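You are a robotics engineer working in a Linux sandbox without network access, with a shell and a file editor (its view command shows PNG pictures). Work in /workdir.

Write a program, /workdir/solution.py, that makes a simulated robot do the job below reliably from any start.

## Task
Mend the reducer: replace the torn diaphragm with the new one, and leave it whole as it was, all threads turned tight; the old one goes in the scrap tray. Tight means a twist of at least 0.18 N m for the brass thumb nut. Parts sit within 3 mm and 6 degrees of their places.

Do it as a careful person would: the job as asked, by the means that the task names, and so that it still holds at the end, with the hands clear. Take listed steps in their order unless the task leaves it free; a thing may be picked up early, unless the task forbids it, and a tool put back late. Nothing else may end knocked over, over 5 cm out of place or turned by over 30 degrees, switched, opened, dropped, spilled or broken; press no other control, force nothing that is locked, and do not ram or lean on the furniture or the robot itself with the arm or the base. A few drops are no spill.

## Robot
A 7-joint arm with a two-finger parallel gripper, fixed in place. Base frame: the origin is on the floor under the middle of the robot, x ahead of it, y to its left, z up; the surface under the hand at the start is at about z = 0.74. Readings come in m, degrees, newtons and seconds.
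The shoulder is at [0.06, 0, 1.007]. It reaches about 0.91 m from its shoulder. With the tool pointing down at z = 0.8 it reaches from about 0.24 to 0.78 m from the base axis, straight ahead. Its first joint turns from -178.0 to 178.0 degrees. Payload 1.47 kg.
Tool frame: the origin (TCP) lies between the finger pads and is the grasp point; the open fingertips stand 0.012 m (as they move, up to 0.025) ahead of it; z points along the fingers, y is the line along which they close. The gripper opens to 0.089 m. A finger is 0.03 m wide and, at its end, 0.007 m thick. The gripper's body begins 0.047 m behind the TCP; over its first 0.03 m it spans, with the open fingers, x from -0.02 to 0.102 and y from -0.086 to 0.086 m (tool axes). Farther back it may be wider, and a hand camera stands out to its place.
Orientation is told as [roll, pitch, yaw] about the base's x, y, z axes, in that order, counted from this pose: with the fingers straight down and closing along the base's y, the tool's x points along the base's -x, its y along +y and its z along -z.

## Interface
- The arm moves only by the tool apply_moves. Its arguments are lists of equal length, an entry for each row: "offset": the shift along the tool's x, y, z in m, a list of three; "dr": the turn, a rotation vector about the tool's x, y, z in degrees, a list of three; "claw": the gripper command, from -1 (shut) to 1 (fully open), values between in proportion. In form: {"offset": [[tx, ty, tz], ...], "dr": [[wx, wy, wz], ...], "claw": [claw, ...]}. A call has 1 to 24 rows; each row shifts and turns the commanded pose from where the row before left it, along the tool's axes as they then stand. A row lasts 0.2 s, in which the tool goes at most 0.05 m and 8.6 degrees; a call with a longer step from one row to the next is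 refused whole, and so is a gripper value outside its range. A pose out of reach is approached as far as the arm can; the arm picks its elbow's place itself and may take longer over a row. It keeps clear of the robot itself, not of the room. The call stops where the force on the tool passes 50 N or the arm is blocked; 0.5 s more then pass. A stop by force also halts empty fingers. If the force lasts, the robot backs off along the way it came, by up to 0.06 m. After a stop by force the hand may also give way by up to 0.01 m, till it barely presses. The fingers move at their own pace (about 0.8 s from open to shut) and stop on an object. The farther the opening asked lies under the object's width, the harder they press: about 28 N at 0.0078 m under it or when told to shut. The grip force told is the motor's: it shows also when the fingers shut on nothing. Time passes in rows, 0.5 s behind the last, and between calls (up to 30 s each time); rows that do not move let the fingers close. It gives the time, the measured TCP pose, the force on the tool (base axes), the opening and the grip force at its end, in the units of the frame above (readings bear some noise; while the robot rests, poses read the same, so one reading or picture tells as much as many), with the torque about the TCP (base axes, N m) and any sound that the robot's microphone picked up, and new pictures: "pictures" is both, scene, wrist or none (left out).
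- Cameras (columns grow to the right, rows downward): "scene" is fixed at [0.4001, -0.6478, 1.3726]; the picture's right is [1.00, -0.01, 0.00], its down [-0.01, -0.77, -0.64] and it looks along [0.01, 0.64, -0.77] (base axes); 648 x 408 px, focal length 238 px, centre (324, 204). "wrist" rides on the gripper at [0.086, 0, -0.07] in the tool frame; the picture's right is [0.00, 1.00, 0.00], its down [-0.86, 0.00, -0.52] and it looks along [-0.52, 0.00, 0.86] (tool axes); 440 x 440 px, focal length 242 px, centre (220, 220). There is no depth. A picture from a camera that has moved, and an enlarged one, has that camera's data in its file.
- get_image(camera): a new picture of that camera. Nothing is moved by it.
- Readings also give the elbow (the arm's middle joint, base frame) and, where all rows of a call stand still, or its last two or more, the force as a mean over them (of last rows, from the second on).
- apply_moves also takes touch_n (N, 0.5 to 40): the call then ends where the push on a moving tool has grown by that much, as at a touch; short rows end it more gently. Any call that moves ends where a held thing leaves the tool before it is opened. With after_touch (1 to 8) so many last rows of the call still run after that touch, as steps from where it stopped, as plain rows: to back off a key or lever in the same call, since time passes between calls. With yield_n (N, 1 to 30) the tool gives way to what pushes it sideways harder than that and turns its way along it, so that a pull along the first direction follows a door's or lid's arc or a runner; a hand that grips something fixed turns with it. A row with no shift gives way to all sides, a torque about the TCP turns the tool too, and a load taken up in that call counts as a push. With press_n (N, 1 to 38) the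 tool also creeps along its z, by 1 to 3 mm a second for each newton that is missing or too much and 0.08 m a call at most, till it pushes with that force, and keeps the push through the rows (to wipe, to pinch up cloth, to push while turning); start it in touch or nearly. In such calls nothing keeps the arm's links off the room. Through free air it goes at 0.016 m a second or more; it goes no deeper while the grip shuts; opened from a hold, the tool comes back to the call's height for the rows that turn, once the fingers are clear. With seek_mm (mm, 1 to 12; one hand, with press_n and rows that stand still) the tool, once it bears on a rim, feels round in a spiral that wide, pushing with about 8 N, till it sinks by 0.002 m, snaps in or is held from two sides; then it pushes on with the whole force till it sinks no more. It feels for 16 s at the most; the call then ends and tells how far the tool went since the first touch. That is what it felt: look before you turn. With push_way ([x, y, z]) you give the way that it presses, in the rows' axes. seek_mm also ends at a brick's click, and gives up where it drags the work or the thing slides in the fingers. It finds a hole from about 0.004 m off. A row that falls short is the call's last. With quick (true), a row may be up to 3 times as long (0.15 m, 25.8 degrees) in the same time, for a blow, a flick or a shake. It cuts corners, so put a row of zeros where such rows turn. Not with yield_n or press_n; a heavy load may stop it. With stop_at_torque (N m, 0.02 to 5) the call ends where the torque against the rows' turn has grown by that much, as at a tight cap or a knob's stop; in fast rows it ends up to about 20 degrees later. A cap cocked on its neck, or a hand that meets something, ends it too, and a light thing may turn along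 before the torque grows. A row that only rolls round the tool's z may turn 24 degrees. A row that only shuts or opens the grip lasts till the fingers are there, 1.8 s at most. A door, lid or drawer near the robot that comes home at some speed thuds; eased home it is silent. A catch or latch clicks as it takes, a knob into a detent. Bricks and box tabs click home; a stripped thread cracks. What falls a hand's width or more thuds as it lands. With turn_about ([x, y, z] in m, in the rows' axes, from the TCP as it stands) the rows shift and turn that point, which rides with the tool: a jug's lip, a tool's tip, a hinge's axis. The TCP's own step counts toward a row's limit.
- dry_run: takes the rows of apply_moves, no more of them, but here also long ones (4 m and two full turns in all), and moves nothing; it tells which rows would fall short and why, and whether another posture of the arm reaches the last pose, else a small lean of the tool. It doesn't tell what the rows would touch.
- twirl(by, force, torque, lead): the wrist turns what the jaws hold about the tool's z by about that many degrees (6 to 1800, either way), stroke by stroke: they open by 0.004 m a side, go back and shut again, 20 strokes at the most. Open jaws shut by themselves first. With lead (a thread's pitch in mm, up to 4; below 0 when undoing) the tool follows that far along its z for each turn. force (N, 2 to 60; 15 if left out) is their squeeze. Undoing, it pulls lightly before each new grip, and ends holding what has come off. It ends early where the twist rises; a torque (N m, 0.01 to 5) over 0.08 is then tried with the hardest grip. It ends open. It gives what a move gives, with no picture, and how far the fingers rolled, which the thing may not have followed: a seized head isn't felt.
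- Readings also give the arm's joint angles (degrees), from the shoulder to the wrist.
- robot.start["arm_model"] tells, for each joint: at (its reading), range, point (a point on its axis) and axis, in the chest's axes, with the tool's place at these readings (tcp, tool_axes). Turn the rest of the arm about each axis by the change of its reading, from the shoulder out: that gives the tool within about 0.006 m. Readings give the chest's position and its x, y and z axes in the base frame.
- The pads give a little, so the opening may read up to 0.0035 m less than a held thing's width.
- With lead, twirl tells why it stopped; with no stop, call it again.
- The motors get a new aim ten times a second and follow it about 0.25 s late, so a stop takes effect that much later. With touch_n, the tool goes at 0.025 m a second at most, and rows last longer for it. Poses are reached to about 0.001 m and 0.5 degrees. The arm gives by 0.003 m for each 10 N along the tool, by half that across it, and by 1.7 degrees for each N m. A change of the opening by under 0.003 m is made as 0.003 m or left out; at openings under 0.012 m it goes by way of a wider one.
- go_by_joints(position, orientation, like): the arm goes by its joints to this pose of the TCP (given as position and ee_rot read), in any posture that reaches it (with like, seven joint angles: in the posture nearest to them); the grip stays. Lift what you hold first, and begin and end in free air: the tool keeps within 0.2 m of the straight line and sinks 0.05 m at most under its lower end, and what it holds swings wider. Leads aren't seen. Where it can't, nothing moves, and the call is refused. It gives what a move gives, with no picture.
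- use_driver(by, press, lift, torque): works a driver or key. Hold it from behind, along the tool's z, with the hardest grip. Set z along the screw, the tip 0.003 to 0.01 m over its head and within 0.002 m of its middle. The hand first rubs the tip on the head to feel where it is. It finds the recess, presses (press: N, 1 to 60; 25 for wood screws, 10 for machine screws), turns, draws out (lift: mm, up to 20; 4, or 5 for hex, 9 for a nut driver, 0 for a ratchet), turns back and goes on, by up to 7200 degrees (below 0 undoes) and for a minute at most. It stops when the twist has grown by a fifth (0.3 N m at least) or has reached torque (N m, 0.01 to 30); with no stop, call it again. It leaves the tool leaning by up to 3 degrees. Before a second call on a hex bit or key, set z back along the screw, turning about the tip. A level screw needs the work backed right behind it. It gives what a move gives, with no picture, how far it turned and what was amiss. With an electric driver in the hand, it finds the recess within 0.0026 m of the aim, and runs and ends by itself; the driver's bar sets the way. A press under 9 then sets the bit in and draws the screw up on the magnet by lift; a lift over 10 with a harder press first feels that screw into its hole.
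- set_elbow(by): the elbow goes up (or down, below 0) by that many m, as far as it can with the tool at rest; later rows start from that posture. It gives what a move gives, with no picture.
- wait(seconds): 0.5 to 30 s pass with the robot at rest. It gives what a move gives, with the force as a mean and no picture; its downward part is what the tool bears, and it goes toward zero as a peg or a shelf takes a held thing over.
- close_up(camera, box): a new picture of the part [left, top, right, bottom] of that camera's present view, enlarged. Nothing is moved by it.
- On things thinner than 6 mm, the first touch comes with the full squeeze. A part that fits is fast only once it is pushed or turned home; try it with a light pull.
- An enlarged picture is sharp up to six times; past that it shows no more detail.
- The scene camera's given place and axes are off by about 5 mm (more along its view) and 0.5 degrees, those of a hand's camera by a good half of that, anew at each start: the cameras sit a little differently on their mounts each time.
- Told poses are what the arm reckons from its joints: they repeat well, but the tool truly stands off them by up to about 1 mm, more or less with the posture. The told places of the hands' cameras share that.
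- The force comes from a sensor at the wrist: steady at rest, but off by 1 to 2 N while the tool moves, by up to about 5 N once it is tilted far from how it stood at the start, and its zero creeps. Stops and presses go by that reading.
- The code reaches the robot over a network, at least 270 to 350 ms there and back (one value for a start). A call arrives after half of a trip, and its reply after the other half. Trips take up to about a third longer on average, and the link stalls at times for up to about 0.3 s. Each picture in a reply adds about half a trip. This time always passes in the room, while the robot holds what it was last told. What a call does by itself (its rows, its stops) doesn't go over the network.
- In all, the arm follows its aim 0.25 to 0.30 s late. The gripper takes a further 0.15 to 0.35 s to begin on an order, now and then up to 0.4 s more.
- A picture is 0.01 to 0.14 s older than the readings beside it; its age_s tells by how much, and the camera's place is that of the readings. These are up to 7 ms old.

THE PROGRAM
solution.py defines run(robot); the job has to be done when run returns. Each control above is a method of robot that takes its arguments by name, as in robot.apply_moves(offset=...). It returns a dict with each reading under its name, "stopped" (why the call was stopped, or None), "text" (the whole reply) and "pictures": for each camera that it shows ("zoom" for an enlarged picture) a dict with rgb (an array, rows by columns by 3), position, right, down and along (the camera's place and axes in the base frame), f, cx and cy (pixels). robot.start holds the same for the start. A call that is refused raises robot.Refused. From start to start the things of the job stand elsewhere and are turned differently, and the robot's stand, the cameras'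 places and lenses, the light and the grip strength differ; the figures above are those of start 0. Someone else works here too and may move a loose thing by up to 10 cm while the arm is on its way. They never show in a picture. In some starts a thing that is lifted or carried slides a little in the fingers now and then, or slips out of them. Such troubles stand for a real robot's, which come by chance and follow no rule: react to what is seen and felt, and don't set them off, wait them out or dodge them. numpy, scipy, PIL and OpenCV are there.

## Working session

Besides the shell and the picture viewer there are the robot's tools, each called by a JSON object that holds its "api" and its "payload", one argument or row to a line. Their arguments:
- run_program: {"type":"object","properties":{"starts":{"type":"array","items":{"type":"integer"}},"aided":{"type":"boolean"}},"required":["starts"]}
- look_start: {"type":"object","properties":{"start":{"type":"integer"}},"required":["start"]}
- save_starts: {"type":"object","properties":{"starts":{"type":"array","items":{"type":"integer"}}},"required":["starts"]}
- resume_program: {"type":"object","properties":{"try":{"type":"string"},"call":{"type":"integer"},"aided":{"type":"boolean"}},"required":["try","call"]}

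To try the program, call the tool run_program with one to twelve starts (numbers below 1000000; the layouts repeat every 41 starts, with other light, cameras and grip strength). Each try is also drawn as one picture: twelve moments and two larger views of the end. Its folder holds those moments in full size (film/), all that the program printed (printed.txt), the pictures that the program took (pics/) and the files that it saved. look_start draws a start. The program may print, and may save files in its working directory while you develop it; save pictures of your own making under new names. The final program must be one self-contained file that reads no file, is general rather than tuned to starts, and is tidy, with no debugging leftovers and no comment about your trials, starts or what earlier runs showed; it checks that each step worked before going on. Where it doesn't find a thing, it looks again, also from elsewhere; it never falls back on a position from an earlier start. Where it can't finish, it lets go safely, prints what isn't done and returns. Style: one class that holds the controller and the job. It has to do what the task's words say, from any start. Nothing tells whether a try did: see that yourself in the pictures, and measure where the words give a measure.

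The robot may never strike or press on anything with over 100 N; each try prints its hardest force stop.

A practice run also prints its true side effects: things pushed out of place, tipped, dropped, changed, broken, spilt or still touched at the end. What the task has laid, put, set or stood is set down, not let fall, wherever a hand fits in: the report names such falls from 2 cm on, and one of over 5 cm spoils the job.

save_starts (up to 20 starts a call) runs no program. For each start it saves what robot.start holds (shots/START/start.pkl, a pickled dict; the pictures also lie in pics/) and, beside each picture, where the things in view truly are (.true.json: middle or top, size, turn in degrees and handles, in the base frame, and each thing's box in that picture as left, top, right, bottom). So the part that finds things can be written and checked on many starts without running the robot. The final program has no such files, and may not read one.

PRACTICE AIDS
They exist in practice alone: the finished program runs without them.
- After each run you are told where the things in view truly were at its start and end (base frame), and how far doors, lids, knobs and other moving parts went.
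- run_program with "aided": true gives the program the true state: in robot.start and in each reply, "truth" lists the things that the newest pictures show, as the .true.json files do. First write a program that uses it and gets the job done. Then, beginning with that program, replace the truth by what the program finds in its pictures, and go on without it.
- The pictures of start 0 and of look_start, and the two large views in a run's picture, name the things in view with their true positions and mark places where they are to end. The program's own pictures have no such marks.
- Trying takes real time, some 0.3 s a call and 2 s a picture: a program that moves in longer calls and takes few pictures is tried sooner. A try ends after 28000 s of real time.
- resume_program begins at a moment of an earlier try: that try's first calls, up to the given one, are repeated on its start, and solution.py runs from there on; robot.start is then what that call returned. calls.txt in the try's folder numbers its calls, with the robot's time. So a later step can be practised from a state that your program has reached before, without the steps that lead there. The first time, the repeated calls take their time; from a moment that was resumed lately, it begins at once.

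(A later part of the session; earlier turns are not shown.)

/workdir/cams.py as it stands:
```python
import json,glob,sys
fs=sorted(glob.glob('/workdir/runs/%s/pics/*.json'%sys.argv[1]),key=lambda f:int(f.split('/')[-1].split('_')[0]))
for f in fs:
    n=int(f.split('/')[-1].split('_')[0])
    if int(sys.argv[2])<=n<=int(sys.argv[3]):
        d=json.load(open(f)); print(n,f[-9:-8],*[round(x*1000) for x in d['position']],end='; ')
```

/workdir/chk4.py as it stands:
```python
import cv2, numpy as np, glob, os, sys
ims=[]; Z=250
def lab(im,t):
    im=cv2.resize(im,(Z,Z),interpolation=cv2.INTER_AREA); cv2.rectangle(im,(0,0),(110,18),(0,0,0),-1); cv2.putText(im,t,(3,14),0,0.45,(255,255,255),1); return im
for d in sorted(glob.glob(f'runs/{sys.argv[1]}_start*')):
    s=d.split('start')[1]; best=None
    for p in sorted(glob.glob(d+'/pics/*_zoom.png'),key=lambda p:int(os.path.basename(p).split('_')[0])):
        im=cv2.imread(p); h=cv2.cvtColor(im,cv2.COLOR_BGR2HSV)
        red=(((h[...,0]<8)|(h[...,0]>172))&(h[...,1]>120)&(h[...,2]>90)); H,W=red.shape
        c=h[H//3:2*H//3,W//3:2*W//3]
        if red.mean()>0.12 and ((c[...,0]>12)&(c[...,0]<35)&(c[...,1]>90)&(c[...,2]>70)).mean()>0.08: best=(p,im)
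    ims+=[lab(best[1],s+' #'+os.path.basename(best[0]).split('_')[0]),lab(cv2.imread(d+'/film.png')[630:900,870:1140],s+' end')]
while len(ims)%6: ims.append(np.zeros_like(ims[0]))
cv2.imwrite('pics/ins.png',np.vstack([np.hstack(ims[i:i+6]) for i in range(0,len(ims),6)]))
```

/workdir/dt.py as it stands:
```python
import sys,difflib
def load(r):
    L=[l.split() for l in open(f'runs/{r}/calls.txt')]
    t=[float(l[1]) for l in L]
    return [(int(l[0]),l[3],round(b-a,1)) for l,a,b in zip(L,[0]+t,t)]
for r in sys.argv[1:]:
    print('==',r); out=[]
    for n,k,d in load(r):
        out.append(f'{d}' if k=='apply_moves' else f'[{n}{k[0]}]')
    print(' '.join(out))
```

```bash
cd /workdir && python3 chk4.py 048; sed -n 336,356p solution_v3.py; grep -n "def lower" -A28 solution_v3.py
```

```text
    def move(self, goal, step=0.02, rest=False, **options):
        """Go straight to goal; with rest, stand there for a steady reading of the force.

        The arm makes no turn finer than half a degree, so such a turn is left out.
        """
        turn = Rotation.from_matrix(self.tool[:3, :3] @ goal[:3, :3].T).as_rotvec(degrees=True)
        if np.linalg.norm(turn) < 0.45:
            goal = self.turned(goal, self.apply(goal, UP * TIP_AHEAD), turn)
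        path = self.chain([self.tool, *map(self.reachable, self.line(self.tool, goal, step))], step, 8.0)
        return self.follow(path + path[-1:] * 3 * rest, **options)

    def take_posture(self, tool):
        """Go to a pose in free air with the elbow up, or in the present posture if there is no way to that."""
        angles = Rotation.from_matrix(tool[:3, :3] * (-1, 1, -1)).as_euler("xyz", degrees=True)
        try:
            self.note(self.robot.go_by_joints(position=tool[:3, 3].tolist(), orientation=angles.tolist(),
                                              like=[self.outward(tool[:3, 3]), 0, 0, 90, 0, 80, 0]))
        except self.robot.Refused:
            self.move(tool)

1346:    def lower(self, target):
1347-        """Lower the held part till it bears, at about the target. Returns how far above that it stopped."""
1348-        rest = self.force
1349-        for _ in range(30):
1350-            left, push = self.height_over(target), self.force - rest
1351-            if push[2] > 1.5 + min(1.5 * np.hypot(*push[:2]), 5) or left < -0.003:
1352-                break
1353-            stage = 0.002 if push[2] > 0.8 else np.clip(left + 0.001, 0.0015, 0.003)
1354-            self.move(self.raised(self.easing(rest) @ self.tool, -stage), 0.001, rest=True)
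1355-        return self.height_over(target)
1356-
1357-    def set_down(self, target):
1358-        """Lower the held part at target till it or a fingertip touches, and let go."""
1359-        def grounded():
1360-            tool = self.reachable(self.tool_for(target))
1361-            return self.raised(tool, np.clip(self.intrusions(tool, self.held, 0).max(), -0.012, 0.012))
1362-
1363-        self.carry(self.raised(grounded(), 0.014))
1364-        self.check_grip()
1365-        if not LEAST_LEAN - 3 < self.lean(self.tool_for(target)) < MOST_LEAN + 3:
1366-            target = self.tool @ self.in_hand
1367-            target = self.raised(target, self.bench - self.lowest(self.held, target))
1368-        if self.move(self.raised(grounded(), 0.006), 0.004, touch_n=4):
1369-            self.move(self.raised(self.tool, -0.009), 0.001, touch_n=3)
1370-        if self.tool[2, 3] > grounded()[2, 3] + 0.007:
1371-            raise Setback(f"something is in the way under the {self.held.name}")
1372-        self.release()
1373-
1374-    def choose_place(self, part):
```

View /workdir/pics/ins.png

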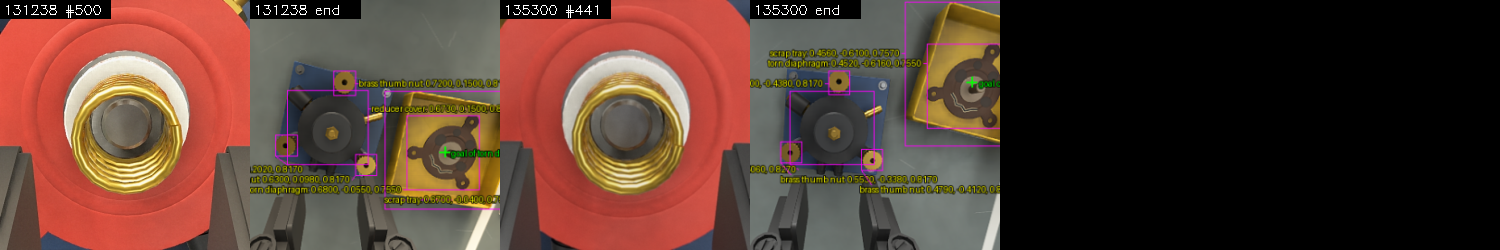

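```bash
cd /workdir && cp solution_v3.py solution.py && cat runs/*/log.txt | grep -a "STOP" | sed 's/.*STOP//' | sed 's/[0-9.]\+/N/g' | cut -c1-56 | sort | uniq -c; grep -a "STOP" runs/0[2-4]*/log.txt | grep -av "changed b\|held thing\|torque grew" | cut -c1-330 | tail -30
```

```text
      1  stopped in row N: the arm was blocked (hand on somethin
   1256  stopped in row N: the force on the tool changed by as m
      3  stopped in row N: the force on the tool passed its limi
     51  stopped in row N: the held thing left the tool; the com
    204  stopped in row N: the torque grew by the amount asked; 
      3  the twist at the wrist rose to the torque asked for EXT
runs/024_start24/log.txt:  M650 t1401 carry<carry p[0.577, -0.1575, 0.8322] r[-4.8, 34.8, 166.0] F[-0.5, -2.2, 0.6] Mz0.16 w0.0224 g6 j[39, 31, -38] STOP stopped in row 23: the force on the tool passed its limit at EXTRA {'stops so far': '1, the hardest at 58 N'}
runs/025_start26/log.txt:  M237 t541 set_down<park p[0.2767, -0.3714, 0.7836] r[-1.1, 71.0, 87.0] F[0.7, 3.2, -1.9] Mz-0.10 w0.0208 g28 j[-27, 62, 33] STOP stopped in row 5: the arm was blocked (hand on something out EXTRA {'the wrist leant on something, up to 38 N': '', 'hardest press of base, trunk or arm so far': '37 N', 'sto
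runs/030_start48/log.txt:  M75 t1520 run<<module> p[0.7192, 0.1992, 0.8382] r[0.0, -0.1, -174.9] F[0.4, -0.4, 0.0] Mz0.02 w0.0381 g0 j[5, -4, 13] STOP the twist at the wrist rose to the torque asked for EXTRA {'fingers rolled': 10.0, 'strokes': 2}
runs/030_start48/log.txt:  M151 t1608 run<<module> p[0.6297, 0.2513, 0.8367] r[0.0, -0.1, 178.3] F[0.2, -0.8, -0.4] Mz0.02 w0.0387 g0 j[4, -3, 27] STOP the twist at the wrist rose to the torque asked for EXTRA {'fingers rolled': 21.0, 'strokes': 2}
runs/030_start48/log.txt:  M227 t1717 run<<module> p[0.6296, 0.1477, 0.8367] r[0.0, -0.3, 104.0] F[0.6, -1.0, -0.3] Mz0.02 w0.0381 g0 j[-10, 7, 85] STOP the twist at the wrist rose to the torque asked for EXTRA {'fingers rolled': 76.0, 'strokes': 5}
runs/032_start43/log.txt:  M116 t250 swing<turn_nut p[0.6304, 0.051, 0.8381] r[0.0, 0.1, 52.0] F[-1.4, -0.5, 1.0] Mz0.02 w0.0252 g28 j[-20, 12, 125] STOP stopped in row 3: the force on the tool passed its limit at  EXTRA {'stops so far': '1, the hardest at 50 N'}
```

```bash
cd /workdir && grep -a -E "^  M11[0-9] " runs/032_start43/log.txt | cut -c1-250; cat > solution.py <<'E'
def run(robot):
    print(robot.start["text"][:700])
E
```

```text
  M110 t239 travel<straddle p[0.6299, 0.0516, 0.8915] r[-0.2, 0.1, -174.5] F[-0.3, -0.3, 0.0] Mz-0.02 w0.0351 g0 j[3, -1, 0]  
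  M111 t241 travel<straddle p[0.6296, 0.0503, 0.8634] r[-0.2, 0.0, -175.1] F[-0.2, -0.4, 0.0] Mz-0.01 w0.0351 g0 j[2, -1, 0]  
  M112 t242 straddle<unscrew p[0.6294, 0.0504, 0.8635] r[0.3, 0.1, -175.1] F[-0.3, -0.2, 0.1] Mz-0.01 w0.0323 g0 j[2, -1, 1]  
  M113 t245 reach_down<straddle p[0.6307, 0.0515, 0.8385] r[0.3, 0.1, -175.1] F[-0.5, -0.3, 0.0] Mz-0.02 w0.0323 g0 j[2, -1, 1]  
  M114 t247 swing<wind p[0.6303, 0.051, 0.8385] r[0.1, 0.1, 50.0] F[-0.4, -0.2, 0.1] Mz-0.02 w0.0323 g0 j[-20, 12, 126]  
  M115 t249 grip<unscrew p[0.6304, 0.051, 0.8386] r[0.1, 0.1, 50.1] F[0.7, -0.3, 0.2] Mz-0.05 w0.0252 g28 j[-20, 12, 126]  
  M116 t250 swing<turn_nut p[0.6304, 0.051, 0.8381] r[0.0, 0.1, 52.0] F[-1.4, -0.5, 1.0] Mz0.02 w0.0252 g28 j[-20, 12, 125] STOP stopped in row 3: the force on the tool passed its limit at  EXTRA {'stops so far': '1, the hardest at 50 N'}
  M117 t254 swing<turn_nut p[0.63, 0.0505, 0.8389] r[-0.2, -0.3, -77.7] F[0.4, -3.1, -3.5] Mz-0.03 w0.0252 g29 j[19, -12, -89]  EXTRA {'stops so far': '1, the hardest at 50 N'}
  M118 t256 release<wind p[0.6299, 0.0506, 0.8388] r[-0.1, -0.3, -77.8] F[-0.2, -0.4, -0.3] Mz-0.03 w0.0321 g0 j[19, -12, -89]  EXTRA {'stops so far': '1, the hardest at 50 N'}
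  M119 t259 swing<wind p[0.6302, 0.051, 0.8407] r[0.0, 0.0, 49.9] F[-0.2, -0.5, -0.3] Mz-0.02 w0.0321 g0 j[-21, 12, 126]  EXTRA {'stops so far': '1, the hardest at 50 N'}
```

{"api": "resume_program", "payload": {
  "try": "047_start135300",
  "call": 46
}}

```text
start 135300: the program ran to its end; ended at 84 s after 0 calls; force stops 1, the hardest at 50 N; side effects: rd nut is still touched; picture: runs/049_start135300/film.png
truly, at the start (base frame, m): diaphragm middle [0.589, -0.194, 0.751], turned -73.0 degrees; reducer cover middle [0.546, -0.405, 0.827], turned -135.0 degrees; brass thumb nut middle [0.58, -0.438, 0.817], turned -135.0 degrees; brass thumb nut middle [0.553, -0.338, 0.817], turned -135.0 degrees; brass thumb nut middle [0.479, -0.412, 0.817], turned -135.0 degrees; torn diaphragm middle [0.546, -0.405, 0.809], turned -135.0 degrees; scrap top [0.456, -0.61, 0.744], turned -144.0 degrees
truly, at the end (base frame, m): diaphragm middle [0.589, -0.194, 0.751], turned -73.0 degrees; reducer cover middle [0.546, -0.405, 0.827], turned -135.0 degrees; brass thumb nut middle [0.58, -0.438, 0.817], turned -135.0 degrees; brass thumb nut middle [0.553, -0.338, 0.817], turned -135.0 degrees; brass thumb nut middle [0.479, -0.412, 0.817], turned -135.0 degrees; torn diaphragm middle [0.546, -0.405, 0.809], turned -135.0 degrees; scrap top [0.456, -0.61, 0.744], turned -144.0 degrees; scrap tray middle [0.456, -0.61, 0.757], turned -144.0 degrees; reducer leaflet middle [0.761, -0.669, 0.873], turned -123.0 degrees; temperature sensor middle [0.795, -0.11, 0.765], turned -135.0 degrees; carton leaflet middle [0.331, -0.793, 0.873], turned -45.0 degrees
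t: 83.9
position: [0.5804, -0.4381, 0.838]
ee_rot: [0.1, -0.2, 6.9]
ft_force: [0.0, 0.1, 0.8]
moment: [0.18, 0.1, -0.03]
width: 0.0252
grip_force: 27.7
joint angles: [-23.0, 54.5, -30.8, 62.5, 26.6, 69.4, 121.0]
elbow: [0.2928, -0.1282, 1.14]
joints allow a turn about the tool's z of: [60.0, -320.0]
chest position: [-0.0, -0.0001, 1.007]
chest axes: [[1.0, 0.0, 0.0], [0.0, 1.0, 0.0], [0.0, 0.0, 1.0]]
stops so far: 1, the hardest at 50 N
stopped in row 3: the force on the tool passed its limit at 50 N (the readings are from after the stop); the commanded pose is now the measured one
```

{"api": "resume_program", "payload": {
  "try": "047_start131238",
  "call": 627
}}

```text
start 131238: the program ran to its end; ended at 1515 s after 0 calls; force stops 1, the hardest at 50 N; side effects: none; picture: runs/050_start131238/film.png
truly, at the start (base frame, m): diaphragm middle [0.618, 0.323, 0.751], turned 89.0 degrees; reducer cover middle [0.673, 0.15, 0.827], turned -90.0 degrees; brass thumb nut middle [0.72, 0.15, 0.817], turned -90.0 degrees; brass thumb nut middle [0.63, 0.202, 0.817], turned -90.0 degrees; brass thumb nut middle [0.63, 0.098, 0.817], turned -90.0 degrees; torn diaphragm middle [0.673, 0.15, 0.809], turned -90.0 degrees; scrap top [0.67, -0.04, 0.744], turned -85.0 degrees
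truly, at the end (base frame, m): diaphragm middle [0.653, 0.16, 0.809], turned 30.0 degrees; reducer cover middle [0.673, 0.15, 0.827], turned -90.0 degrees; brass thumb nut middle [0.72, 0.15, 0.817], turned 141.0 degrees; brass thumb nut middle [0.63, 0.202, 0.817], turned 120.0 degrees; brass thumb nut middle [0.63, 0.098, 0.817], turned 129.0 degrees; torn diaphragm middle [0.68, -0.055, 0.755], turned -107.0 degrees; scrap top [0.67, -0.04, 0.744], turned -85.0 degrees; scrap tray middle [0.67, -0.04, 0.757], turned -85.0 degrees; reducer leaflet middle [1.027, 0.133, 0.873], turned -86.0 degrees; coil cap middle [0.72, 0.525, 0.747], turned -90.0 degrees; temperature sensor middle [0.64, 0.534, 0.765], turned -90.0 degrees; rubber mount middle [0.8, 0.55, 0.752], turned -90.0 degrees; plunger middle [0.64, 0.572, 0.757], turned -90.0 degrees; coil cap middle [0.72, 0.58, 0.747], turned -90.0 degrees; carton leaflet middle [0.795, -0.277, 0.873], turned 0.0 degrees
t: 1514.4
position: [0.7207, 0.1506, 0.8372]
ee_rot: [-0.2, -0.2, -167.2]
ft_force: [-1.1, 0.0, 0.5]
moment: [0.0, -0.19, 0.0]
width: 0.0324
grip_force: 0.0
joint angles: [5.3, 50.9, 12.8, 63.9, -10.6, 66.5, 5.0]
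elbow: [0.3172, 0.0351, 1.1521]
joints allow a turn about the tool's z of: [190.0, -190.0]
chest position: [0.0001, -0.0001, 1.0069]
chest axes: [[1.0, 0.0, 0.0], [0.0, 1.0, 0.0], [0.0, 0.0, 1.0]]
stops so far: 1, the hardest at 50 N
```

```bash
cd /workdir && cp solution_v3.py solution.py
```

```text
(no output)
```

```bash
cd /workdir && grep -n "suppress\|except " solution.py; grep -n "def locate" -A62 solution.py; python3 cams.py 047_start131238 380 410; python3 cams.py 048_start131238 0 800 | tail -30 | head -14; python3 dt.py 048_start131238
```

```text
11:from contextlib import suppress
354:        except self.robot.Refused:
1126:                with suppress(Setback):
1214:        except Setback:
1405:        except Setback:
1700:            except Setback as setback:
1707:        with suppress(Trouble, self.robot.Refused):
1710:        with suppress(Trouble, self.robot.Refused):
1714:        with suppress(Trouble, self.robot.Refused):
1727:        except (Trouble, self.robot.Refused) as trouble:
1133:    def locate(self, part, lean=0.0):
1134-        """Find a part wherever it is. Returns the pose to grip it in, with the open hand over it."""
1135-        stands = part.pose is not None and not part.astray and self.tilt(part.pose) < 8
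1136-        if stands and (grasp := self.measure(part, lean)) is not None:
1137-            return grasp
1138-        self.search(part)
1139-        return self.approach(part, lean)
1140-
1141-    def sits_at(self, part, pose, within=0.0022):
1142-        miss = part.pose[:3, 3] - pose[:3, 3]
1143-        return np.hypot(*miss[:2]) < within and abs(miss[2]) < min(within, 0.004) and self.tilt(part.pose) < 3
1144-
1145-    # ---------------------------------------------------------------- handling parts
1146-
1147-    @staticmethod
1148-    def by_ends(tool, pose):
1149-        """Whether the fingers close along the axis of a part in this pose."""
1150-        return abs(tool[:3, 1] @ pose[:3, 2]) > 0.9
1151-
1152-    def grip_point(self, part, pose, tool):
1153-        """The point of a part's axis that comes midway between the pads."""
1154-        return self.middle(part, pose) if self.by_ends(tool, pose) else self.apply(pose, UP * part.shape.band)
1155-
1156-    def grasp_pose(self, part, pose, heading, lean):
1157-        """The tool pose that has the pads on the band of a part in this pose."""
1158-        shape, angle = part.shape, np.radians(lean)
1159-        band = self.grip_point(part, pose, self.hand(pose[:3, 3], heading))
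1160-        tool = self.hand(band, heading, lean)
1161-        if self.tilt(pose) < TOPPLED:
1162-            tool = self.turned(tool, band, self.turn_between(UP, pose[:3, 2]))
1163-            depth, overlap = shape.band - shape.tips, 0.0
1164-        else:
1165-            depth, overlap = min(band[2] - self.lowest(part, pose) - 0.002, 0.015), 0.0015
1166-        slope = abs(np.sin(angle)) + 1e-9
1167-        aside = np.clip(PAD_HALF_WIDTH - (depth - overlap) / slope, 0, 0.01)  # Leaning pads reach deepest at a corner.
1168-        back = TIP_AHEAD + ((PAD_HALF_WIDTH - aside) * slope - depth) / np.cos(angle)
1169-        return tool @ self.pose((np.copysign(aside, lean), 0, -back))
1170-
1171-    def choose_grasp(self, part, pose, lean):
1172-        """The best grasp of a part in this pose, leaning so much or more.
1173-
1174-        A part that has fallen over is best gripped leaning away from its top, so that it can be turned
1175-        far. Where things are in the way, the hand may lean otherwise, grip with the edge of its pads,
1176-        or take a lying nut by its ends.
1177-        """
1178-        headings, options = self.outward(pose[:3, 3]) + np.arange(-90, 91, 15), []
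1179-        if self.tilt(pose) > TOPPLED:
1180-            lean, on_side = 0, self.tilt(pose) < 180 - TOPPLED
1181-            if on_side:
1182-                any_side = part.kind == "nut" and abs(self.tilt(pose) - 90) < 20
1183-                headings = self.bearing(pose[:3, 2]) + np.arange(0, 360, 90 if any_side else 180)
1184-            options = [(more / 5 - 6, heading, LEAST_LEAN + more)
1185-                       for heading in headings[:1 if on_side else None] for more in (0, 5, 10, 15)]
1186-        for heading in headings:
1187-            for more in range(0, 46, 2):
1188-                if self.within_reach(self.grasp_pose(part, pose, heading, lean + more)):
1189-                    options.append((more / 10, heading, lean + more))
1190-                    options += [(3 + abs(extra) / 10, heading, lean + more + extra) for extra in (12, 24, 36, -12, -24)]
1191-                    break
1192-        best, lowest = None, np.inf
1193-        for (cost, heading, lean), offset in product(options, (0, -0.01, 0.01)):
1194-            grasp = self.grasp_pose(part, pose, heading, lean)
1195-            grasp[:3, 3] += offset * np.cross(UP, grasp[:3, 1])
381 r 648 334 1070; 382 z 648 334 1070; 385 z 653 407 991; 387 z 726 301 991; 395 z 736 127 931; 398 z 737 125 923; 407 z 672 153 1020; 410 z 742 170 931; 0 r 354 -149 1198; 0 c 223 499 1533; 4 r 684 143 1100; 5 z 684 143 1100; 7 z 652 151 1110; 9 z 641 147 999; 12 z 680 202 1023; 15 z 610 206 1006; 17 z 722 168 976; 20 z 641 82 1004; 22 z 700 119 1023; 25 r 738 169 1120; 27 r 524 116 1120; 30 r 690 -32 1099; 32 r 676 365 1071; 34 z 676 365 1071; 37 z 641 332 990; 39 z 705 218 991; 46 r 535 263 1033; 49 z 732 153 1017; 52 z 802 170 940; 119 z 548 271 858; 126 z 486 236 991; 130 z 531 264 885; 133 r 593 -6 1032; 135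 z 640 207 1016; 139 z 710 230 939; 199 z 610 -4 858; 205 z 536 -4 991; 208 z 610 -4 875; 212 r 557 354 1033; 214 z 641 101 1018; 217 z 713 113 940; 272 c 223 499 1533; 277 r 563 339 1032; 279 r 539 225 1070; 280 z 539 225 1070; 282 z 528 200 990; 284 z 580 81 991; 292 z 576 348 856; 298 z 515 306 990; 302 z 558 337 886; 305 r 526 111 1031; 307 z 672 154 1028; 309 z 741 172 965; 323 z 548 126 866; 330 z 476 108 991; 333 z 547 128 906; 336 r 456 258 1033; 338 r 519 -29 1032; 340 z 670 152 1021; 343 z 742 171 950; 356 z 535 -29 850; 363 z 461 -26 991; 366 z 469 -29 923; 375 r 690 -39 1100; 377 z 669 154 1008; 380 z 742 171 930; 392 z 753 -55 858; 398 r 691 -40 1099; 401 z 680 -52 990; 404 z 752 -58 878; 407 z 642 330 991; 410 z 703 366 873; 415 z 735 110 924; 419 z 739 114 918; 426 z 671 154 1024; 429 z 742 171 935; 440 z 742 172 925; 444 z 738 169 922; 452 z 672 153 1021; 455 z 742 171 931; 458 z 460 -25 991; 461 z 469 -29 923; 474 z 741 172 930; 477 z 744 173 923; 491 z 670 153 1020; 494 z 742 172 957; 497 z 672 153 1024; 500 z 689 143 983; 506 z 476 109 991; 509 z 546 128 906; 514 z 743 173 964; 517 z 744 172 957; 538 z 671 153 1028; 542 z 743 172 966; 544 z 485 236 990; 548 z 532 264 884; 554 z 802 169 929; 605 z 730 152 1018; 608 z 803 170 940; 611 z 536 -3 991; 614 z 609 -3 875; 619 z 709 231 930; 670 z 640 205 1017; 673 z 710 231 940; 676 z 515 305 991; 679 z 559 335 885; 686 z 714 113 930; 734 z 641 101 1017; 737 z 714 112 939; 755 r 784 204 908; 774 r 686 268 909; == 048_start131238
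[1g] 2.2 [3g] [4c] 1.4 [6c] 2.1 [8c] 2.7 [10c] 3.2 [12c] 4.2 [14c] 4.2 [16c] 3.0 [18c] 2.8 [20g] 3.0 [22g] 2.7 [24g] 4.3 [26g] [27c] 4.4 [29c] 2.7 [31c] 5.4 5.3 2.1 2.2 [36g] 2.6 [38c] 2.3 1.8 [41c] 2.1 2.5 2.3 1.7 2.9 3.7 1.5 3.2 1.1 1.7 3.9 2.1 2.4 3.3 1.1 1.7 3.9 2.1 2.7 3.5 1.1 1.5 3.9 2.1 2.3 3.5 1.0 1.5 3.9 2.1 3.3 3.3 1.1 1.5 3.8 1.5 3.7 1.1 1.5 3.9 2.0 3.3 1.1 1.7 3.9 2.1 2.0 2.1 14.5 5.4 1.3 [93c] 1.9 3.0 1.5 2.4 1.7 [99c] 2.4 4.7 [102c] 2.7 2.5 [105g] 3.1 [107c] 3.2 1.8 [110c] 2.1 2.5 2.3 1.5 2.9 3.7 2.1 2.3 3.5 1.2 1.5 3.8 2.1 2.9 3.5 1.1 1.7 3.9 1.9 3.6 1.1 1.7 5.6 3.5 2.3 3.5 1.1 1.7 3.9 2.3 3.3 1.1 1.5 3.9 2.1 2.8 3.4 1.1 1.7 3.9 2.3 3.6 1.1 1.5 3.9 2.1 2.0 2.2 12.2 3.4 1.5 [162c] 2.0 2.8 1.5 2.6 2.0 [168c] 2.3 4.5 [171c] 2.6 3.0 [174g] 2.5 [176c] 2.3 1.8 [179c] 2.1 2.5 2.2 1.1 1.5 2.9 3.7 1.8 3.3 1.0 1.5 3.9 2.4 3.6 1.1 1.7 3.9 1.7 3.3 1.1 1.7 5.7 3.6 1.9 3.3 1.0 1.6 3.9 2.3 3.5 1.1 1.5 3.9 2.3 3.4 1.0 1.6 3.8 2.2 1.9 3.5 1.1 1.5 3.9 2.1 2.1 2.1 10.7 [228w] [229g] [230w] 1.4 2.2 2.2 [234g] 1.9 [236g] [237c] 4.5 [239c] 1.8 [241c] 10.9 4.4 2.5 1.6 7.9 1.1 [248c] 1.9 3.0 1.5 2.5 1.5 [254c] 2.4 4.7 [257c] 2.7 2.4 [260g] 2.1 [262c] 3.1 [264c] 4.2 2.2 1.3 2.5 [269w] 2.5 [271w] 2.5 2.5 1.9 12.1 1.2 [277c] 2.4 2.6 1.3 2.5 1.5 [283c] 3.2 3.2 [286c] 2.2 1.9 [289g] 3.5 [291g] 3.3 [293c] 1.8 1.4 [296c] 4.1 1.8 1.3 2.5 2.5 2.5 2.5 1.3 15.3 1.5 1.1 [308c] 1.9 2.6 1.5 2.7 2.0 [314c] 2.6 5.0 [317c] 2.6 2.2 1.4 2.0 3.7 2.0 2.2 [325g] 2.6 [327c] 4.0 2.3 [330c] 3.3 1.7 1.2 2.5 2.5 2.5 2.5 1.3 11.8 2.1 [341c] 3.3 2.6 1.8 2.6 1.8 [347g] 2.2 [349c] 4.1 4.3 [352c] 2.7 3.1 [355c] 4.3 4.5 [358c] 3.3 1.5 11.4 1.0 [363c] 3.1 1.1 [366c] 3.9 2.3 2.1 1.9 1.8 2.0 [373c] 4.1 2.0 [376c] 3.1 1.7 1.3 2.5 2.5 2.5 2.5 1.3 1.9 1.1 [387c] 3.1 1.3 [390c] 3.8 2.3 2.2 2.1 1.9 1.7 2.1 [398c] 3.9 2.1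 [401c] 2.1 2.7 [404c] 2.0 4.9 [407c] 2.7 2.2 1.5 1.9 3.7 3.5 2.0 14.7 1.7 1.0 [418c] 1.7 1.1 [421c] 2.7 2.3 2.3 2.2 2.4 2.2 2.4 2.0 2.2 1.9 1.9 2.1 [434c] 2.3 1.2 [437c] 1.6 2.0 [440c] 2.8 1.4 [443c] 2.2 1.7 1.3 1.1 2.3 [449c] 3.9 3.1 [452c] 4.3 2.0 13.1 1.1 [457c] 2.3 1.3 [460c] 3.3 2.2 2.4 2.2 2.3 2.3 2.3 2.3 2.3 2.4 2.3 2.2 2.3 2.4 2.0 2.1 2.3 1.7 1.6 [480c] 3.3 [482g] 1.5 [484c] 2.9 [486c] 2.5 4.7 [489c] 2.8 1.7 15.5 2.8 1.1 [495c] 5.2 2.1 2.3 2.1 2.1 5.7 2.9 2.1 2.1 2.1 1.9 5.8 2.8 1.1 1.5 3.3 1.5 3.6 1.2 1.5 4.1 1.9 3.3 1.1 1.4 3.8 1.5 3.5 1.2 1.4 5.0 1.5 3.5 1.1 1.7 4.1 1.5 3.3 1.1 1.7 6.5 2.3 3.4 1.7 2.3 1.6 1.7 2.9 [544c] 2.3 1.8 [547c] 1.7 3.5 [550c] 2.3 4.6 [553c] 2.9 1.5 14.9 2.1 [558c] 5.1 2.1 2.3 1.8 2.2 2.1 5.7 2.9 2.1 2.1 2.1 2.1 1.9 5.7 2.9 1.1 1.7 3.7 1.5 3.8 1.1 1.7 3.3 1.5 3.3 1.5 3.3 1.5 3.6 1.1 1.5 3.8 1.9 3.5 1.1 1.7 4.2 1.5 3.4 1.5 6.5 1.5 3.5 1.7 2.2 1.5 1.6 2.9 [607c] 2.3 1.8 [610c] 1.7 2.2 [613c] 2.3 4.8 [616c] 2.7 1.5 15.1 1.5 1.9 [622c] 4.9 2.1 2.3 2.2 2.1 5.7 3.1 2.1 2.1 2.2 2.8 5.8 2.9 1.3 1.7 5.6 2.9 1.5 3.3 1.5 3.4 1.6 3.6 1.1 1.7 4.1 1.6 3.6 1.5 3.8 1.9 3.4 1.1 1.9 3.3 1.9 3.2 1.6 6.5 1.5 3.6 1.5 2.1 1.7 1.6 3.1 [669c] 2.4 1.8 [672c] 1.7 2.3 2.9 1.7 2.3 1.5 1.4 1.3 1.3 1.3 1.3 1.2 1.3 1.3 1.4 1.3 2.0 [690g] 1.9 1.6 2.1 1.1 2.3 1.3 1.0 1.8 1.2 1.3 1.3 1.3 1.3 1.3 1.3 1.3 1.5 [708g] 1.9 2.0 2.1 1.1 2.2 1.7 1.7 1.3 1.2 1.3 1.3 1.3 1.3 1.3 1.3 1.3 1.2 1.3 1.3 1.3 1.3 1.3 1.3 1.4 1.3 1.5 [735g] 1.9 1.4
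```

```bash
cd /workdir && grep -a -E "^  M(31[8-9]|32[0-4]|40[8-9]|41[0-6]|44[4-9]) " runs/048_start131238/log.txt | cut -c1-230; grep -n "def calm\|def nudge\|def settle\|def measure" solution.py; sed -n 1085,1132p solution.py;  python3 cams.py 047_start131238 0 900 | tr ';' '\n' | awk '$1>385 && $1<470' | tr '\n' ';'
```

```text
  M318 t759 travel<approach p[0.4437, -0.0209, 0.8959] r[0.0, 36.1, 161.6] F[-0.5, 0.1, 0.1] Mz0.00 w0.0460 g0 j[51, 166, 49, -12]  
  M319 t761 travel<approach p[0.445, -0.0215, 0.9361] r[0.0, 36.0, 161.7] F[-0.6, 0.1, 0.1] Mz0.00 w0.0460 g0 j[30, 167, 16, 10]  
  M320 t762 take_posture<travel p[0.4451, -0.0215, 0.936] r[0.0, 36.0, 161.6] F[-0.7, 0.3, 0.1] Mz-0.01 w0.0460 g0 j[30, 167, 16, 10]  
  M321 t764 travel<approach p[0.4501, -0.0245, 0.8917] r[0.1, -0.1, 176.4] F[0.0, 0.3, 0.2] Mz0.00 w0.0460 g0 j[23, 139, 4, -3]  
  M322 t768 travel<approach p[0.4496, -0.0239, 0.819] r[0.1, -0.1, 176.3] F[-0.5, -0.3, 0.4] Mz-0.01 w0.0460 g0 j[23, 144, 0, 0]  
  M323 t770 travel<find_tray p[0.4503, -0.0241, 0.8919] r[0.1, 0.0, 176.3] F[-0.6, 0.2, 0.0] Mz-0.01 w0.0460 g0 j[22, 140, 4, -3]  
  M324 t772 travel<find_tray p[0.6357, -0.0359, 1.0046] r[-0.1, 19.7, 176.3] F[-0.5, 0.2, 0.3] Mz-0.01 w0.0460 g0 j[21, 110, -3, 2]  
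  M408 t959 travel<approach p[0.4427, -0.0217, 0.8958] r[0.4, 35.9, 161.8] F[-0.4, 0.2, 0.0] Mz-0.01 w0.0464 g0 j[52, 166, 50, -13]  
  M409 t962 travel<approach p[0.4432, -0.0219, 0.9362] r[0.3, 35.9, 161.8] F[-0.1, -0.2, -0.1] Mz0.01 w0.0464 g0 j[29, 167, 13, 11]  
  M410 t963 take_posture<travel p[0.4432, -0.0219, 0.9359] r[0.3, 35.9, 161.8] F[-0.2, 0.0, -0.4] Mz0.00 w0.0464 g0 j[29, 167, 13, 11]  
  M411 t965 travel<approach p[0.4504, -0.0248, 0.892] r[0.0, 0.0, 176.2] F[-0.4, 0.2, -0.2] Mz-0.01 w0.0464 g0 j[20, 140, 4, -3]  
  M412 t969 travel<approach p[0.4509, -0.0244, 0.8193] r[0.1, 0.1, 176.1] F[-0.3, 0.0, 0.3] Mz0.00 w0.0464 g0 j[21, 144, 0, 0]  
  M413 t972 reach_down<pick p[0.4497, -0.0245, 0.7672] r[0.1, 0.1, 176.1] F[-0.2, 0.4, 0.6] Mz0.00 w0.0464 g0 j[19, 145, -7, 5]  
  M414 t974 grip<pick p[0.45, -0.0245, 0.7676] r[0.1, 0.2, 176.1] F[-0.5, 0.1, 0.5] Mz0.00 w0.0355 g28 j[19, 145, -7, 5]  
  M415 t989 carry<insert p[0.6399, 0.1466, 0.8558] r[-0.2, 0.1, -167.1] F[-0.4, 0.1, -0.4] Mz-0.01 w0.0355 g28 j[25, 93, -15, 11]  
  M416 t991 carry<insert p[0.6594, 0.1516, 0.8559] r[-0.3, 0.1, -165.6] F[-0.3, 0.0, -0.1] Mz-0.01 w0.0355 g27 j[24, 86, -16, 9]  
  M444 t1037 travel<approach p[0.6431, 0.1559, 0.8956] r[0.0, 24.0, 164.2] F[-0.6, 0.3, 0.0] Mz-0.02 w0.0364 g0 j[14, 112, -33, 58]  
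  M445 t1038 travel<approach p[0.6432, 0.1472, 0.8968] r[0.1, 23.9, -165.9] F[-0.6, 0.2, -0.2] Mz-0.03 w0.0364 g0 j[29, 117, -20, 14]  
  M446 t1040 travel<approach p[0.644, 0.146, 0.8842] r[0.0, 23.9, -166.0] F[-0.5, 0.3, 0.1] Mz-0.04 w0.0364 g0 j[27, 117, -21, 15]  
  M447 t1041 travel<measure p[0.6435, 0.1459, 0.8961] r[0.0, 24.0, -166.1] F[-0.6, 0.0, 0.3] Mz-0.02 w0.0364 g0 j[29, 117, -20, 14]  
  M448 t1043 travel<measure p[0.4227, 0.0947, 0.8961] r[0.0, 20.1, -165.4] F[-0.5, 0.0, -0.1] Mz-0.02 w0.0883 g0 j[27, 159, 26, -18]  
995:    def measure(self, part, lean):
1018:    def settle(self, views, part, pose, share):
        return self.settle(views, part, *self.fit(views, part, guesses, 0.001, LOOSE))

    def examine(self, part, point, slant):
        """The pose of the part if it lies, in whatever way, in line with a point of the bench; else None."""
        shape, core = part.shape, self.core(part)
        view = self.look(point, 1.3 * shape.radius + 0.035)
        pose, share = self.fit([view], core, self.tumbles(view, core, point), 0.001, TUMBLED)
        if share < 0.9 * LEAST_SHARE or not self.has_colour([view], part, pose):
            return None
        centre = self.apply(pose, UP * np.mean(shape.solids[0][3:]))
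        away = self.gap(centre, self.base[:3, 3])
        above = self.vantage(centre + UP * 0.02, 0.22 if away < 0.3 else 0.36, lean=slant)
        side = above[:3, 1] @ (centre - self.base[:3, 3]) * (1 if away < 0.15 else -1)
        aside = above[:3, 1] * np.copysign(0.13, side)
        distance, outward = self.off_tray(centre)
        if abs(distance) < 0.04:  # Seen along the tray's wall, the part stands out from it.
            along = np.cross(UP, outward)
            aside = along * np.copysign(0.12, along @ (self.shoulder - centre))
        views = []
        for tool in (above, self.pose(aside) @ above):
            self.travel(tool)
            views.append(self.look(centre, shape.radius + 0.04))
        cores = [core] + [part] * (core.shape.blot != shape.blot)  # Glare takes the colour out of brass.
        pose, share = max((self.resolve(views, part, core, self.behind(views[0], centre)) for core in cores),
                          key=lambda entry: entry[1])
        if share < shape.sure or not self.has_colour(views, part, pose) or self.is_taken(part, pose):
            return None
        over_bench = self.lowest(part, pose) - self.bench
        return self.raised(pose, -over_bench) if over_bench < 0.004 * shape.topples else pose

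    def search(self, part):
        """Look all round for a part, and again from other angles, till it is found."""
        kinds = [part.kind] + ["seat"] * (part.kind == "seat with spring")
        for slant, aim in product((20, 8, 32), self.search_points(part.pose)):
            lookout = self.vantage(aim, 0.33, lean=slant)
            self.travel(lookout, FULL_OPENING)
            view = self.look()
            self.map_bench(view)
            for point, kind in product(self.candidates(view, part)[:6], kinds):
                if self.gap(self.tool[:3, 3], lookout[:3, 3]) > 0.01:
                    self.travel(lookout)
                with suppress(Setback):
                    pose = self.examine(self.altered(part, kind=kind, shape=SHAPES[kind]), point, slant)
                    if pose is not None:
                        part.kind, part.shape, part.pose, part.astray = kind, SHAPES[kind], pose, False
                        return
        raise Trouble(f"the {part.name} was not found")

 387 z 726 301 991; 395 z 736 127 931; 398 z 737 125 923; 407 z 672 153 1020; 410 z 742 170 931; 413 z 462 -25 992; 416 z 535 -30 890; 423 z 741 171 929; 426 z 745 172 919; 438 z 672 153 1022; 441 z 720 165 965; 444 z 671 153 1025; 447 z 689 157 983; 454 z 476 109 992; 457 z 548 127 904; 462 z 744 172 964; 465 z 744 172 958;
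```

```bash
cd /workdir && cat > solution.py <<'E'
def run(robot):
    print(robot.start["text"][:800])
E
```

```text
(no output)
```

{"api": "resume_program", "payload": {
  "try": "047_start131238",
  "call": 554
}}

```text
start 131238: the program ran to its end; ended at 1337 s after 0 calls; force stops 1, the hardest at 50 N; side effects: rd nut is still touched; picture: runs/051_start131238/film.png
truly, at the start (base frame, m): diaphragm middle [0.618, 0.323, 0.751], turned 89.0 degrees; reducer cover middle [0.673, 0.15, 0.827], turned -90.0 degrees; brass thumb nut middle [0.72, 0.15, 0.817], turned -90.0 degrees; brass thumb nut middle [0.63, 0.202, 0.817], turned -90.0 degrees; brass thumb nut middle [0.63, 0.098, 0.817], turned -90.0 degrees; torn diaphragm middle [0.673, 0.15, 0.809], turned -90.0 degrees; scrap top [0.67, -0.04, 0.744], turned -85.0 degrees
truly, at the end (base frame, m): diaphragm middle [0.653, 0.16, 0.809], turned 30.0 degrees; reducer cover middle [0.673, 0.15, 0.827], turned -90.0 degrees; brass thumb nut middle [0.72, 0.15, 0.817], turned 141.0 degrees; brass thumb nut middle [0.63, 0.202, 0.817], turned 120.0 degrees; brass thumb nut middle [0.509, 0.295, 0.752], turned 166.0 degrees; torn diaphragm middle [0.68, -0.055, 0.755], turned -107.0 degrees; scrap top [0.67, -0.04, 0.744], turned -85.0 degrees; scrap tray middle [0.67, -0.04, 0.757], turned -85.0 degrees; temperature sensor middle [0.64, 0.534, 0.765], turned -90.0 degrees; coil cap middle [0.72, 0.525, 0.747], turned -90.0 degrees; plunger middle [0.64, 0.572, 0.757], turned -90.0 degrees; reducer leaflet middle [1.027, 0.133, 0.873], turned -86.0 degrees; rubber mount middle [0.8, 0.55, 0.752], turned -90.0 degrees; coil cap middle [0.72, 0.58, 0.747], turned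 -90.0 degrees; plunger middle [0.64, 0.61, 0.757], turned -90.0 degrees
t: 1336.4
position: [0.6303, 0.2016, 0.8393]
ee_rot: [-0.3, 0.2, -76.5]
ft_force: [-0.5, -0.5, 0.5]
moment: [-0.05, -0.09, -0.12]
width: 0.0248
grip_force: 28.0
joint angles: [-1.1, 36.5, 25.8, 91.3, -17.8, 56.6, -73.3]
elbow: [0.2732, 0.0191, 1.2151]
joints allow a turn about the tool's z of: [290.0, -120.0]
chest position: [0.0001, -0.0001, 1.0069]
chest axes: [[1.0, 0.0, 0.0], [0.0, 1.0, 0.0], [0.0, 0.0, 1.0]]
stops so far: 1, the hardest at 50 N
stopped in row 6: the torque grew by the amount asked; the commanded pose is now the measured one
```

```bash
cd /workdir && cp solution_v3.py solution.py
```

```text
(no output)
```

```bash
cd /workdir && cat > solution.py <<'E'
def run(robot):
    print(robot.start["text"][:800])
E
```

```text
(no output)
```

{"api": "resume_program", "payload": {
  "try": "047_start131238",
  "call": 210
}}

```text
start 131238: the program ran to its end; ended at 489 s after 0 calls; force stops 0; side effects: none; picture: runs/052_start131238/film.png
truly, at the start (base frame, m): diaphragm middle [0.618, 0.323, 0.751], turned 89.0 degrees; reducer cover middle [0.673, 0.15, 0.827], turned -90.0 degrees; brass thumb nut middle [0.72, 0.15, 0.817], turned -90.0 degrees; brass thumb nut middle [0.63, 0.202, 0.817], turned -90.0 degrees; brass thumb nut middle [0.63, 0.098, 0.817], turned -90.0 degrees; torn diaphragm middle [0.673, 0.15, 0.809], turned -90.0 degrees; scrap top [0.67, -0.04, 0.744], turned -85.0 degrees
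truly, at the end (base frame, m): diaphragm middle [0.63, 0.401, 0.751], turned 82.0 degrees; reducer cover middle [0.673, 0.15, 0.828], turned -90.0 degrees; brass thumb nut middle [0.475, 0.231, 0.752], turned 155.0 degrees; brass thumb nut middle [0.526, -0.005, 0.752], turned 113.0 degrees; brass thumb nut middle [0.63, 0.098, 0.822], turned 94.0 degrees; torn diaphragm middle [0.673, 0.15, 0.809], turned -90.0 degrees; scrap top [0.67, -0.04, 0.744], turned -85.0 degrees; scrap tray middle [0.67, -0.04, 0.757], turned -85.0 degrees; reducer leaflet middle [1.027, 0.133, 0.873], turned -86.0 degrees; carton leaflet middle [0.795, -0.277, 0.873], turned 0.0 degrees; temperature sensor middle [0.64, 0.534, 0.765], turned -90.0 degrees; coil cap middle [0.72, 0.525, 0.747], turned -90.0 degrees
t: 488.4
position: [0.6303, 0.0985, 0.8445]
ee_rot: [0.0, 0.0, -35.1]
ft_force: [-0.5, -0.6, 0.4]
mean force: [-0.67, -0.22, -1.58]
moment: [0.08, -0.08, -0.01]
width: 0.0319
grip_force: 0.1
joint angles: [-14.0, 31.3, 28.1, 99.1, -17.6, 54.0, -123.8]
elbow: [0.2521, -0.0222, 1.2332]
joints allow a turn about the tool's z of: [340.0, -70.0]
chest position: [0.0001, -0.0001, 1.0069]
chest axes: [[1.0, 0.0, 0.0], [0.0, 1.0, 0.0], [0.0, 0.0, 1.0]]
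```

```bash
cd /workdir && cp solution_v3.py solution.py
```

```text
(no output)
```

```bash
cd /workdir && cat > solution.py <<'E'
def run(robot):
    print(robot.start["text"][:800])
E
```

```text
(no output)
```

{"api": "resume_program", "payload": {
  "try": "047_start131238",
  "call": 491
}}

```text
start 131238: the program ran to its end; ended at 1160 s after 0 calls; force stops 1, the hardest at 50 N; side effects: none; picture: runs/053_start131238/film.png
truly, at the start (base frame, m): diaphragm middle [0.618, 0.323, 0.751], turned 89.0 degrees; reducer cover middle [0.673, 0.15, 0.827], turned -90.0 degrees; brass thumb nut middle [0.72, 0.15, 0.817], turned -90.0 degrees; brass thumb nut middle [0.63, 0.202, 0.817], turned -90.0 degrees; brass thumb nut middle [0.63, 0.098, 0.817], turned -90.0 degrees; torn diaphragm middle [0.673, 0.15, 0.809], turned -90.0 degrees; scrap top [0.67, -0.04, 0.744], turned -85.0 degrees
truly, at the end (base frame, m): diaphragm middle [0.7, 0.245, 0.774], turned 39.0 degrees; spring seat middle [0.667, -0.051, 0.751], turned -106.0 degrees; reducer spring middle [0.445, -0.027, 0.755], turned -105.0 degrees; reducer cover middle [0.469, 0.108, 0.767], turned -88.0 degrees; brass thumb nut middle [0.465, 0.232, 0.752], turned -176.0 degrees; brass thumb nut middle [0.509, 0.295, 0.752], turned 166.0 degrees; torn diaphragm middle [0.672, 0.149, 0.809], turned -90.0 degrees; scrap tray middle [0.67, -0.04, 0.757], turned -85.0 degrees; temperature sensor middle [0.64, 0.534, 0.765], turned -90.0 degrees; coil cap middle [0.72, 0.525, 0.747], turned -90.0 degrees; plunger middle [0.64, 0.572, 0.757], turned -90.0 degrees; plunger middle [0.64, 0.61, 0.757], turned -90.0 degrees; coil cap middle [0.72, 0.58, 0.747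], turned -90.0 degrees; rubber mount middle [0.8, 0.55, 0.752], turned -90.0 degrees
t: 1159.3
position: [0.5145, 0.2088, 0.7821]
ee_rot: [-0.8, -0.5, 77.3]
ft_force: [-0.6, 0.4, -0.1]
moment: [-0.05, -0.12, -0.01]
width: 0.0
grip_force: 22.8
joint angles: [33.6, 21.9, -9.0, 122.5, 5.6, 35.1, 123.4]
elbow: [0.1962, 0.0801, 1.2601]
joints allow a turn about the tool's z of: [90.0, -340.0]
chest position: [0.0001, -0.0, 1.0069]
chest axes: [[1.0, 0.0, 0.0], [0.0, 1.0, -0.0001], [0.0, 0.0001, 1.0]]
stops so far: 1, the hardest at 50 N
```

```bash
cd /workdir && cp solution_v3.py solution.py
```

```text
(no output)
```

```bash
cd /workdir && cmp solution.py runs/047_start90226/solution.py && echo same; grep -n -i -E "trial|debug|earlier|practice|truth|pickle|open\(|start [0-9]|TODO" solution.py; grep -n "^class \|^def \|^import \|^from " solution.py; python3 -m pyflakes solution.py 2>/dev/null; python3 - <<'E'
import re
s=open('/workdir/solution.py').read()
print([n for n in re.findall(r'def (\w+)',s) if len(re.findall(r'\b'+n+r'\b',s))<2],[n for n in re.findall(r'^([A-Z_]+) =',s,re.M) if len(re.findall(r'\b'+n+r'\b',s))<2])
E
```

```text
same
724:        place of an earlier view, since the arm's errors change with its posture.
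11:from contextlib import suppress
12:from itertools import combinations, product
13:from types import SimpleNamespace as Record
15:import cv2
16:import numpy as np
17:from scipy.ndimage import binary_fill_holes, grey_closing
18:from scipy.optimize import least_squares
19:from scipy.spatial.distance import cdist
20:from scipy.spatial.transform import Rotation
142:class Trouble(Exception):
146:class Setback(Trouble):
150:class ReducerJob:
1734:def run(robot):
['__init__'] []
```

{"api": "run_program", "payload": {
  "starts": [139408]
}}

```text
start 139408: the program ran to its end; ended at 1780 s after 750 calls; force stops 0; side effects: none; picture: runs/054_start139408/film.png
truly, at the start (base frame, m): diaphragm middle [0.373, -0.556, 0.751], turned 112.0 degrees; reducer cover middle [0.2, -0.673, 0.827], turned -180.0 degrees; brass thumb nut middle [0.2, -0.72, 0.817], turned -180.0 degrees; brass thumb nut middle [0.252, -0.63, 0.817], turned -180.0 degrees; brass thumb nut middle [0.148, -0.63, 0.817], turned -180.0 degrees; torn diaphragm middle [0.2, -0.673, 0.809], turned -180.0 degrees; scrap top [0.0, -0.705, 0.744], turned 170.0 degrees; nozzle set box middle [-0.44, -0.415, 0.757], turned -87.0 degrees; carton leaflet middle [-0.226, -0.795, 0.873], turned -90.0 degrees; brown carton left top flap middle [-0.455, -0.625, 0.748], turned to 0.0 degrees (shut 90.0, open 0.0); brown carton front top flap middle [-0.451, -0.66, 0.742], turned to 0.0 degrees (shut 90.0, open 0.0); fuel switch box middle [-0.54, -0.415, 0.755], turned -95.0 degrees; scrap tray middle [0.0, -0.705, 0.757], turned 170.0 degrees
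truly, at the end (base frame, m): diaphragm middle [0.19, -0.653, 0.809], turned 60.0 degrees; reducer cover middle [0.201, -0.673, 0.827], turned 180.0 degrees; brass thumb nut middle [0.2, -0.72, 0.817], turned -115.0 degrees; brass thumb nut middle [0.252, -0.63, 0.817], turned 9.0 degrees; brass thumb nut middle [0.148, -0.63, 0.817], turned 26.0 degrees; torn diaphragm middle [-0.006, -0.706, 0.755], turned 163.0 degrees; scrap top [0.0, -0.705, 0.744], turned 170.0 degrees; scrap tray middle [0.0, -0.705, 0.757], turned 170.0 degrees; reducer leaflet middle [0.146, -0.961, 0.873], turned 179.0 degrees; temperature sensor middle [0.584, -0.64, 0.765], turned -180.0 degrees
truly, parts that move: brown carton left top flap turns from 90 (shut) to 0 (open) degrees: 0 at the start, 0 to 0 on the way, 0 at the end; brown carton front top flap turns from 90 (shut) to 0 (open) degrees: 0 at the start, 0 to 0 on the way, 0 at the end
The far thumb nut is tightened to 0.32 N m.
The left thumb nut is tightened to 0.31 N m.
The right thumb nut is tightened to 0.29 N m.
The diaphragm is replaced and the reducer is whole and tight.
```

```bash
cd /workdir && python3 chk4.py 054 && cmp solution.py solution_v3.py && echo final in place
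```

```text
final in place
```

View /workdir/pics/ins.png

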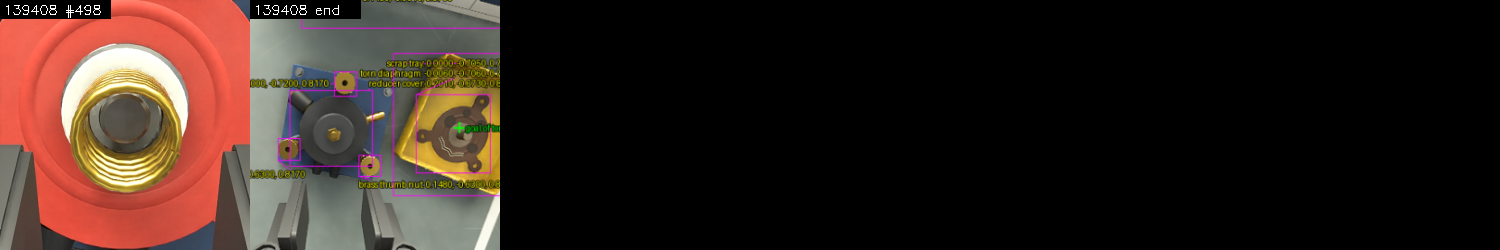

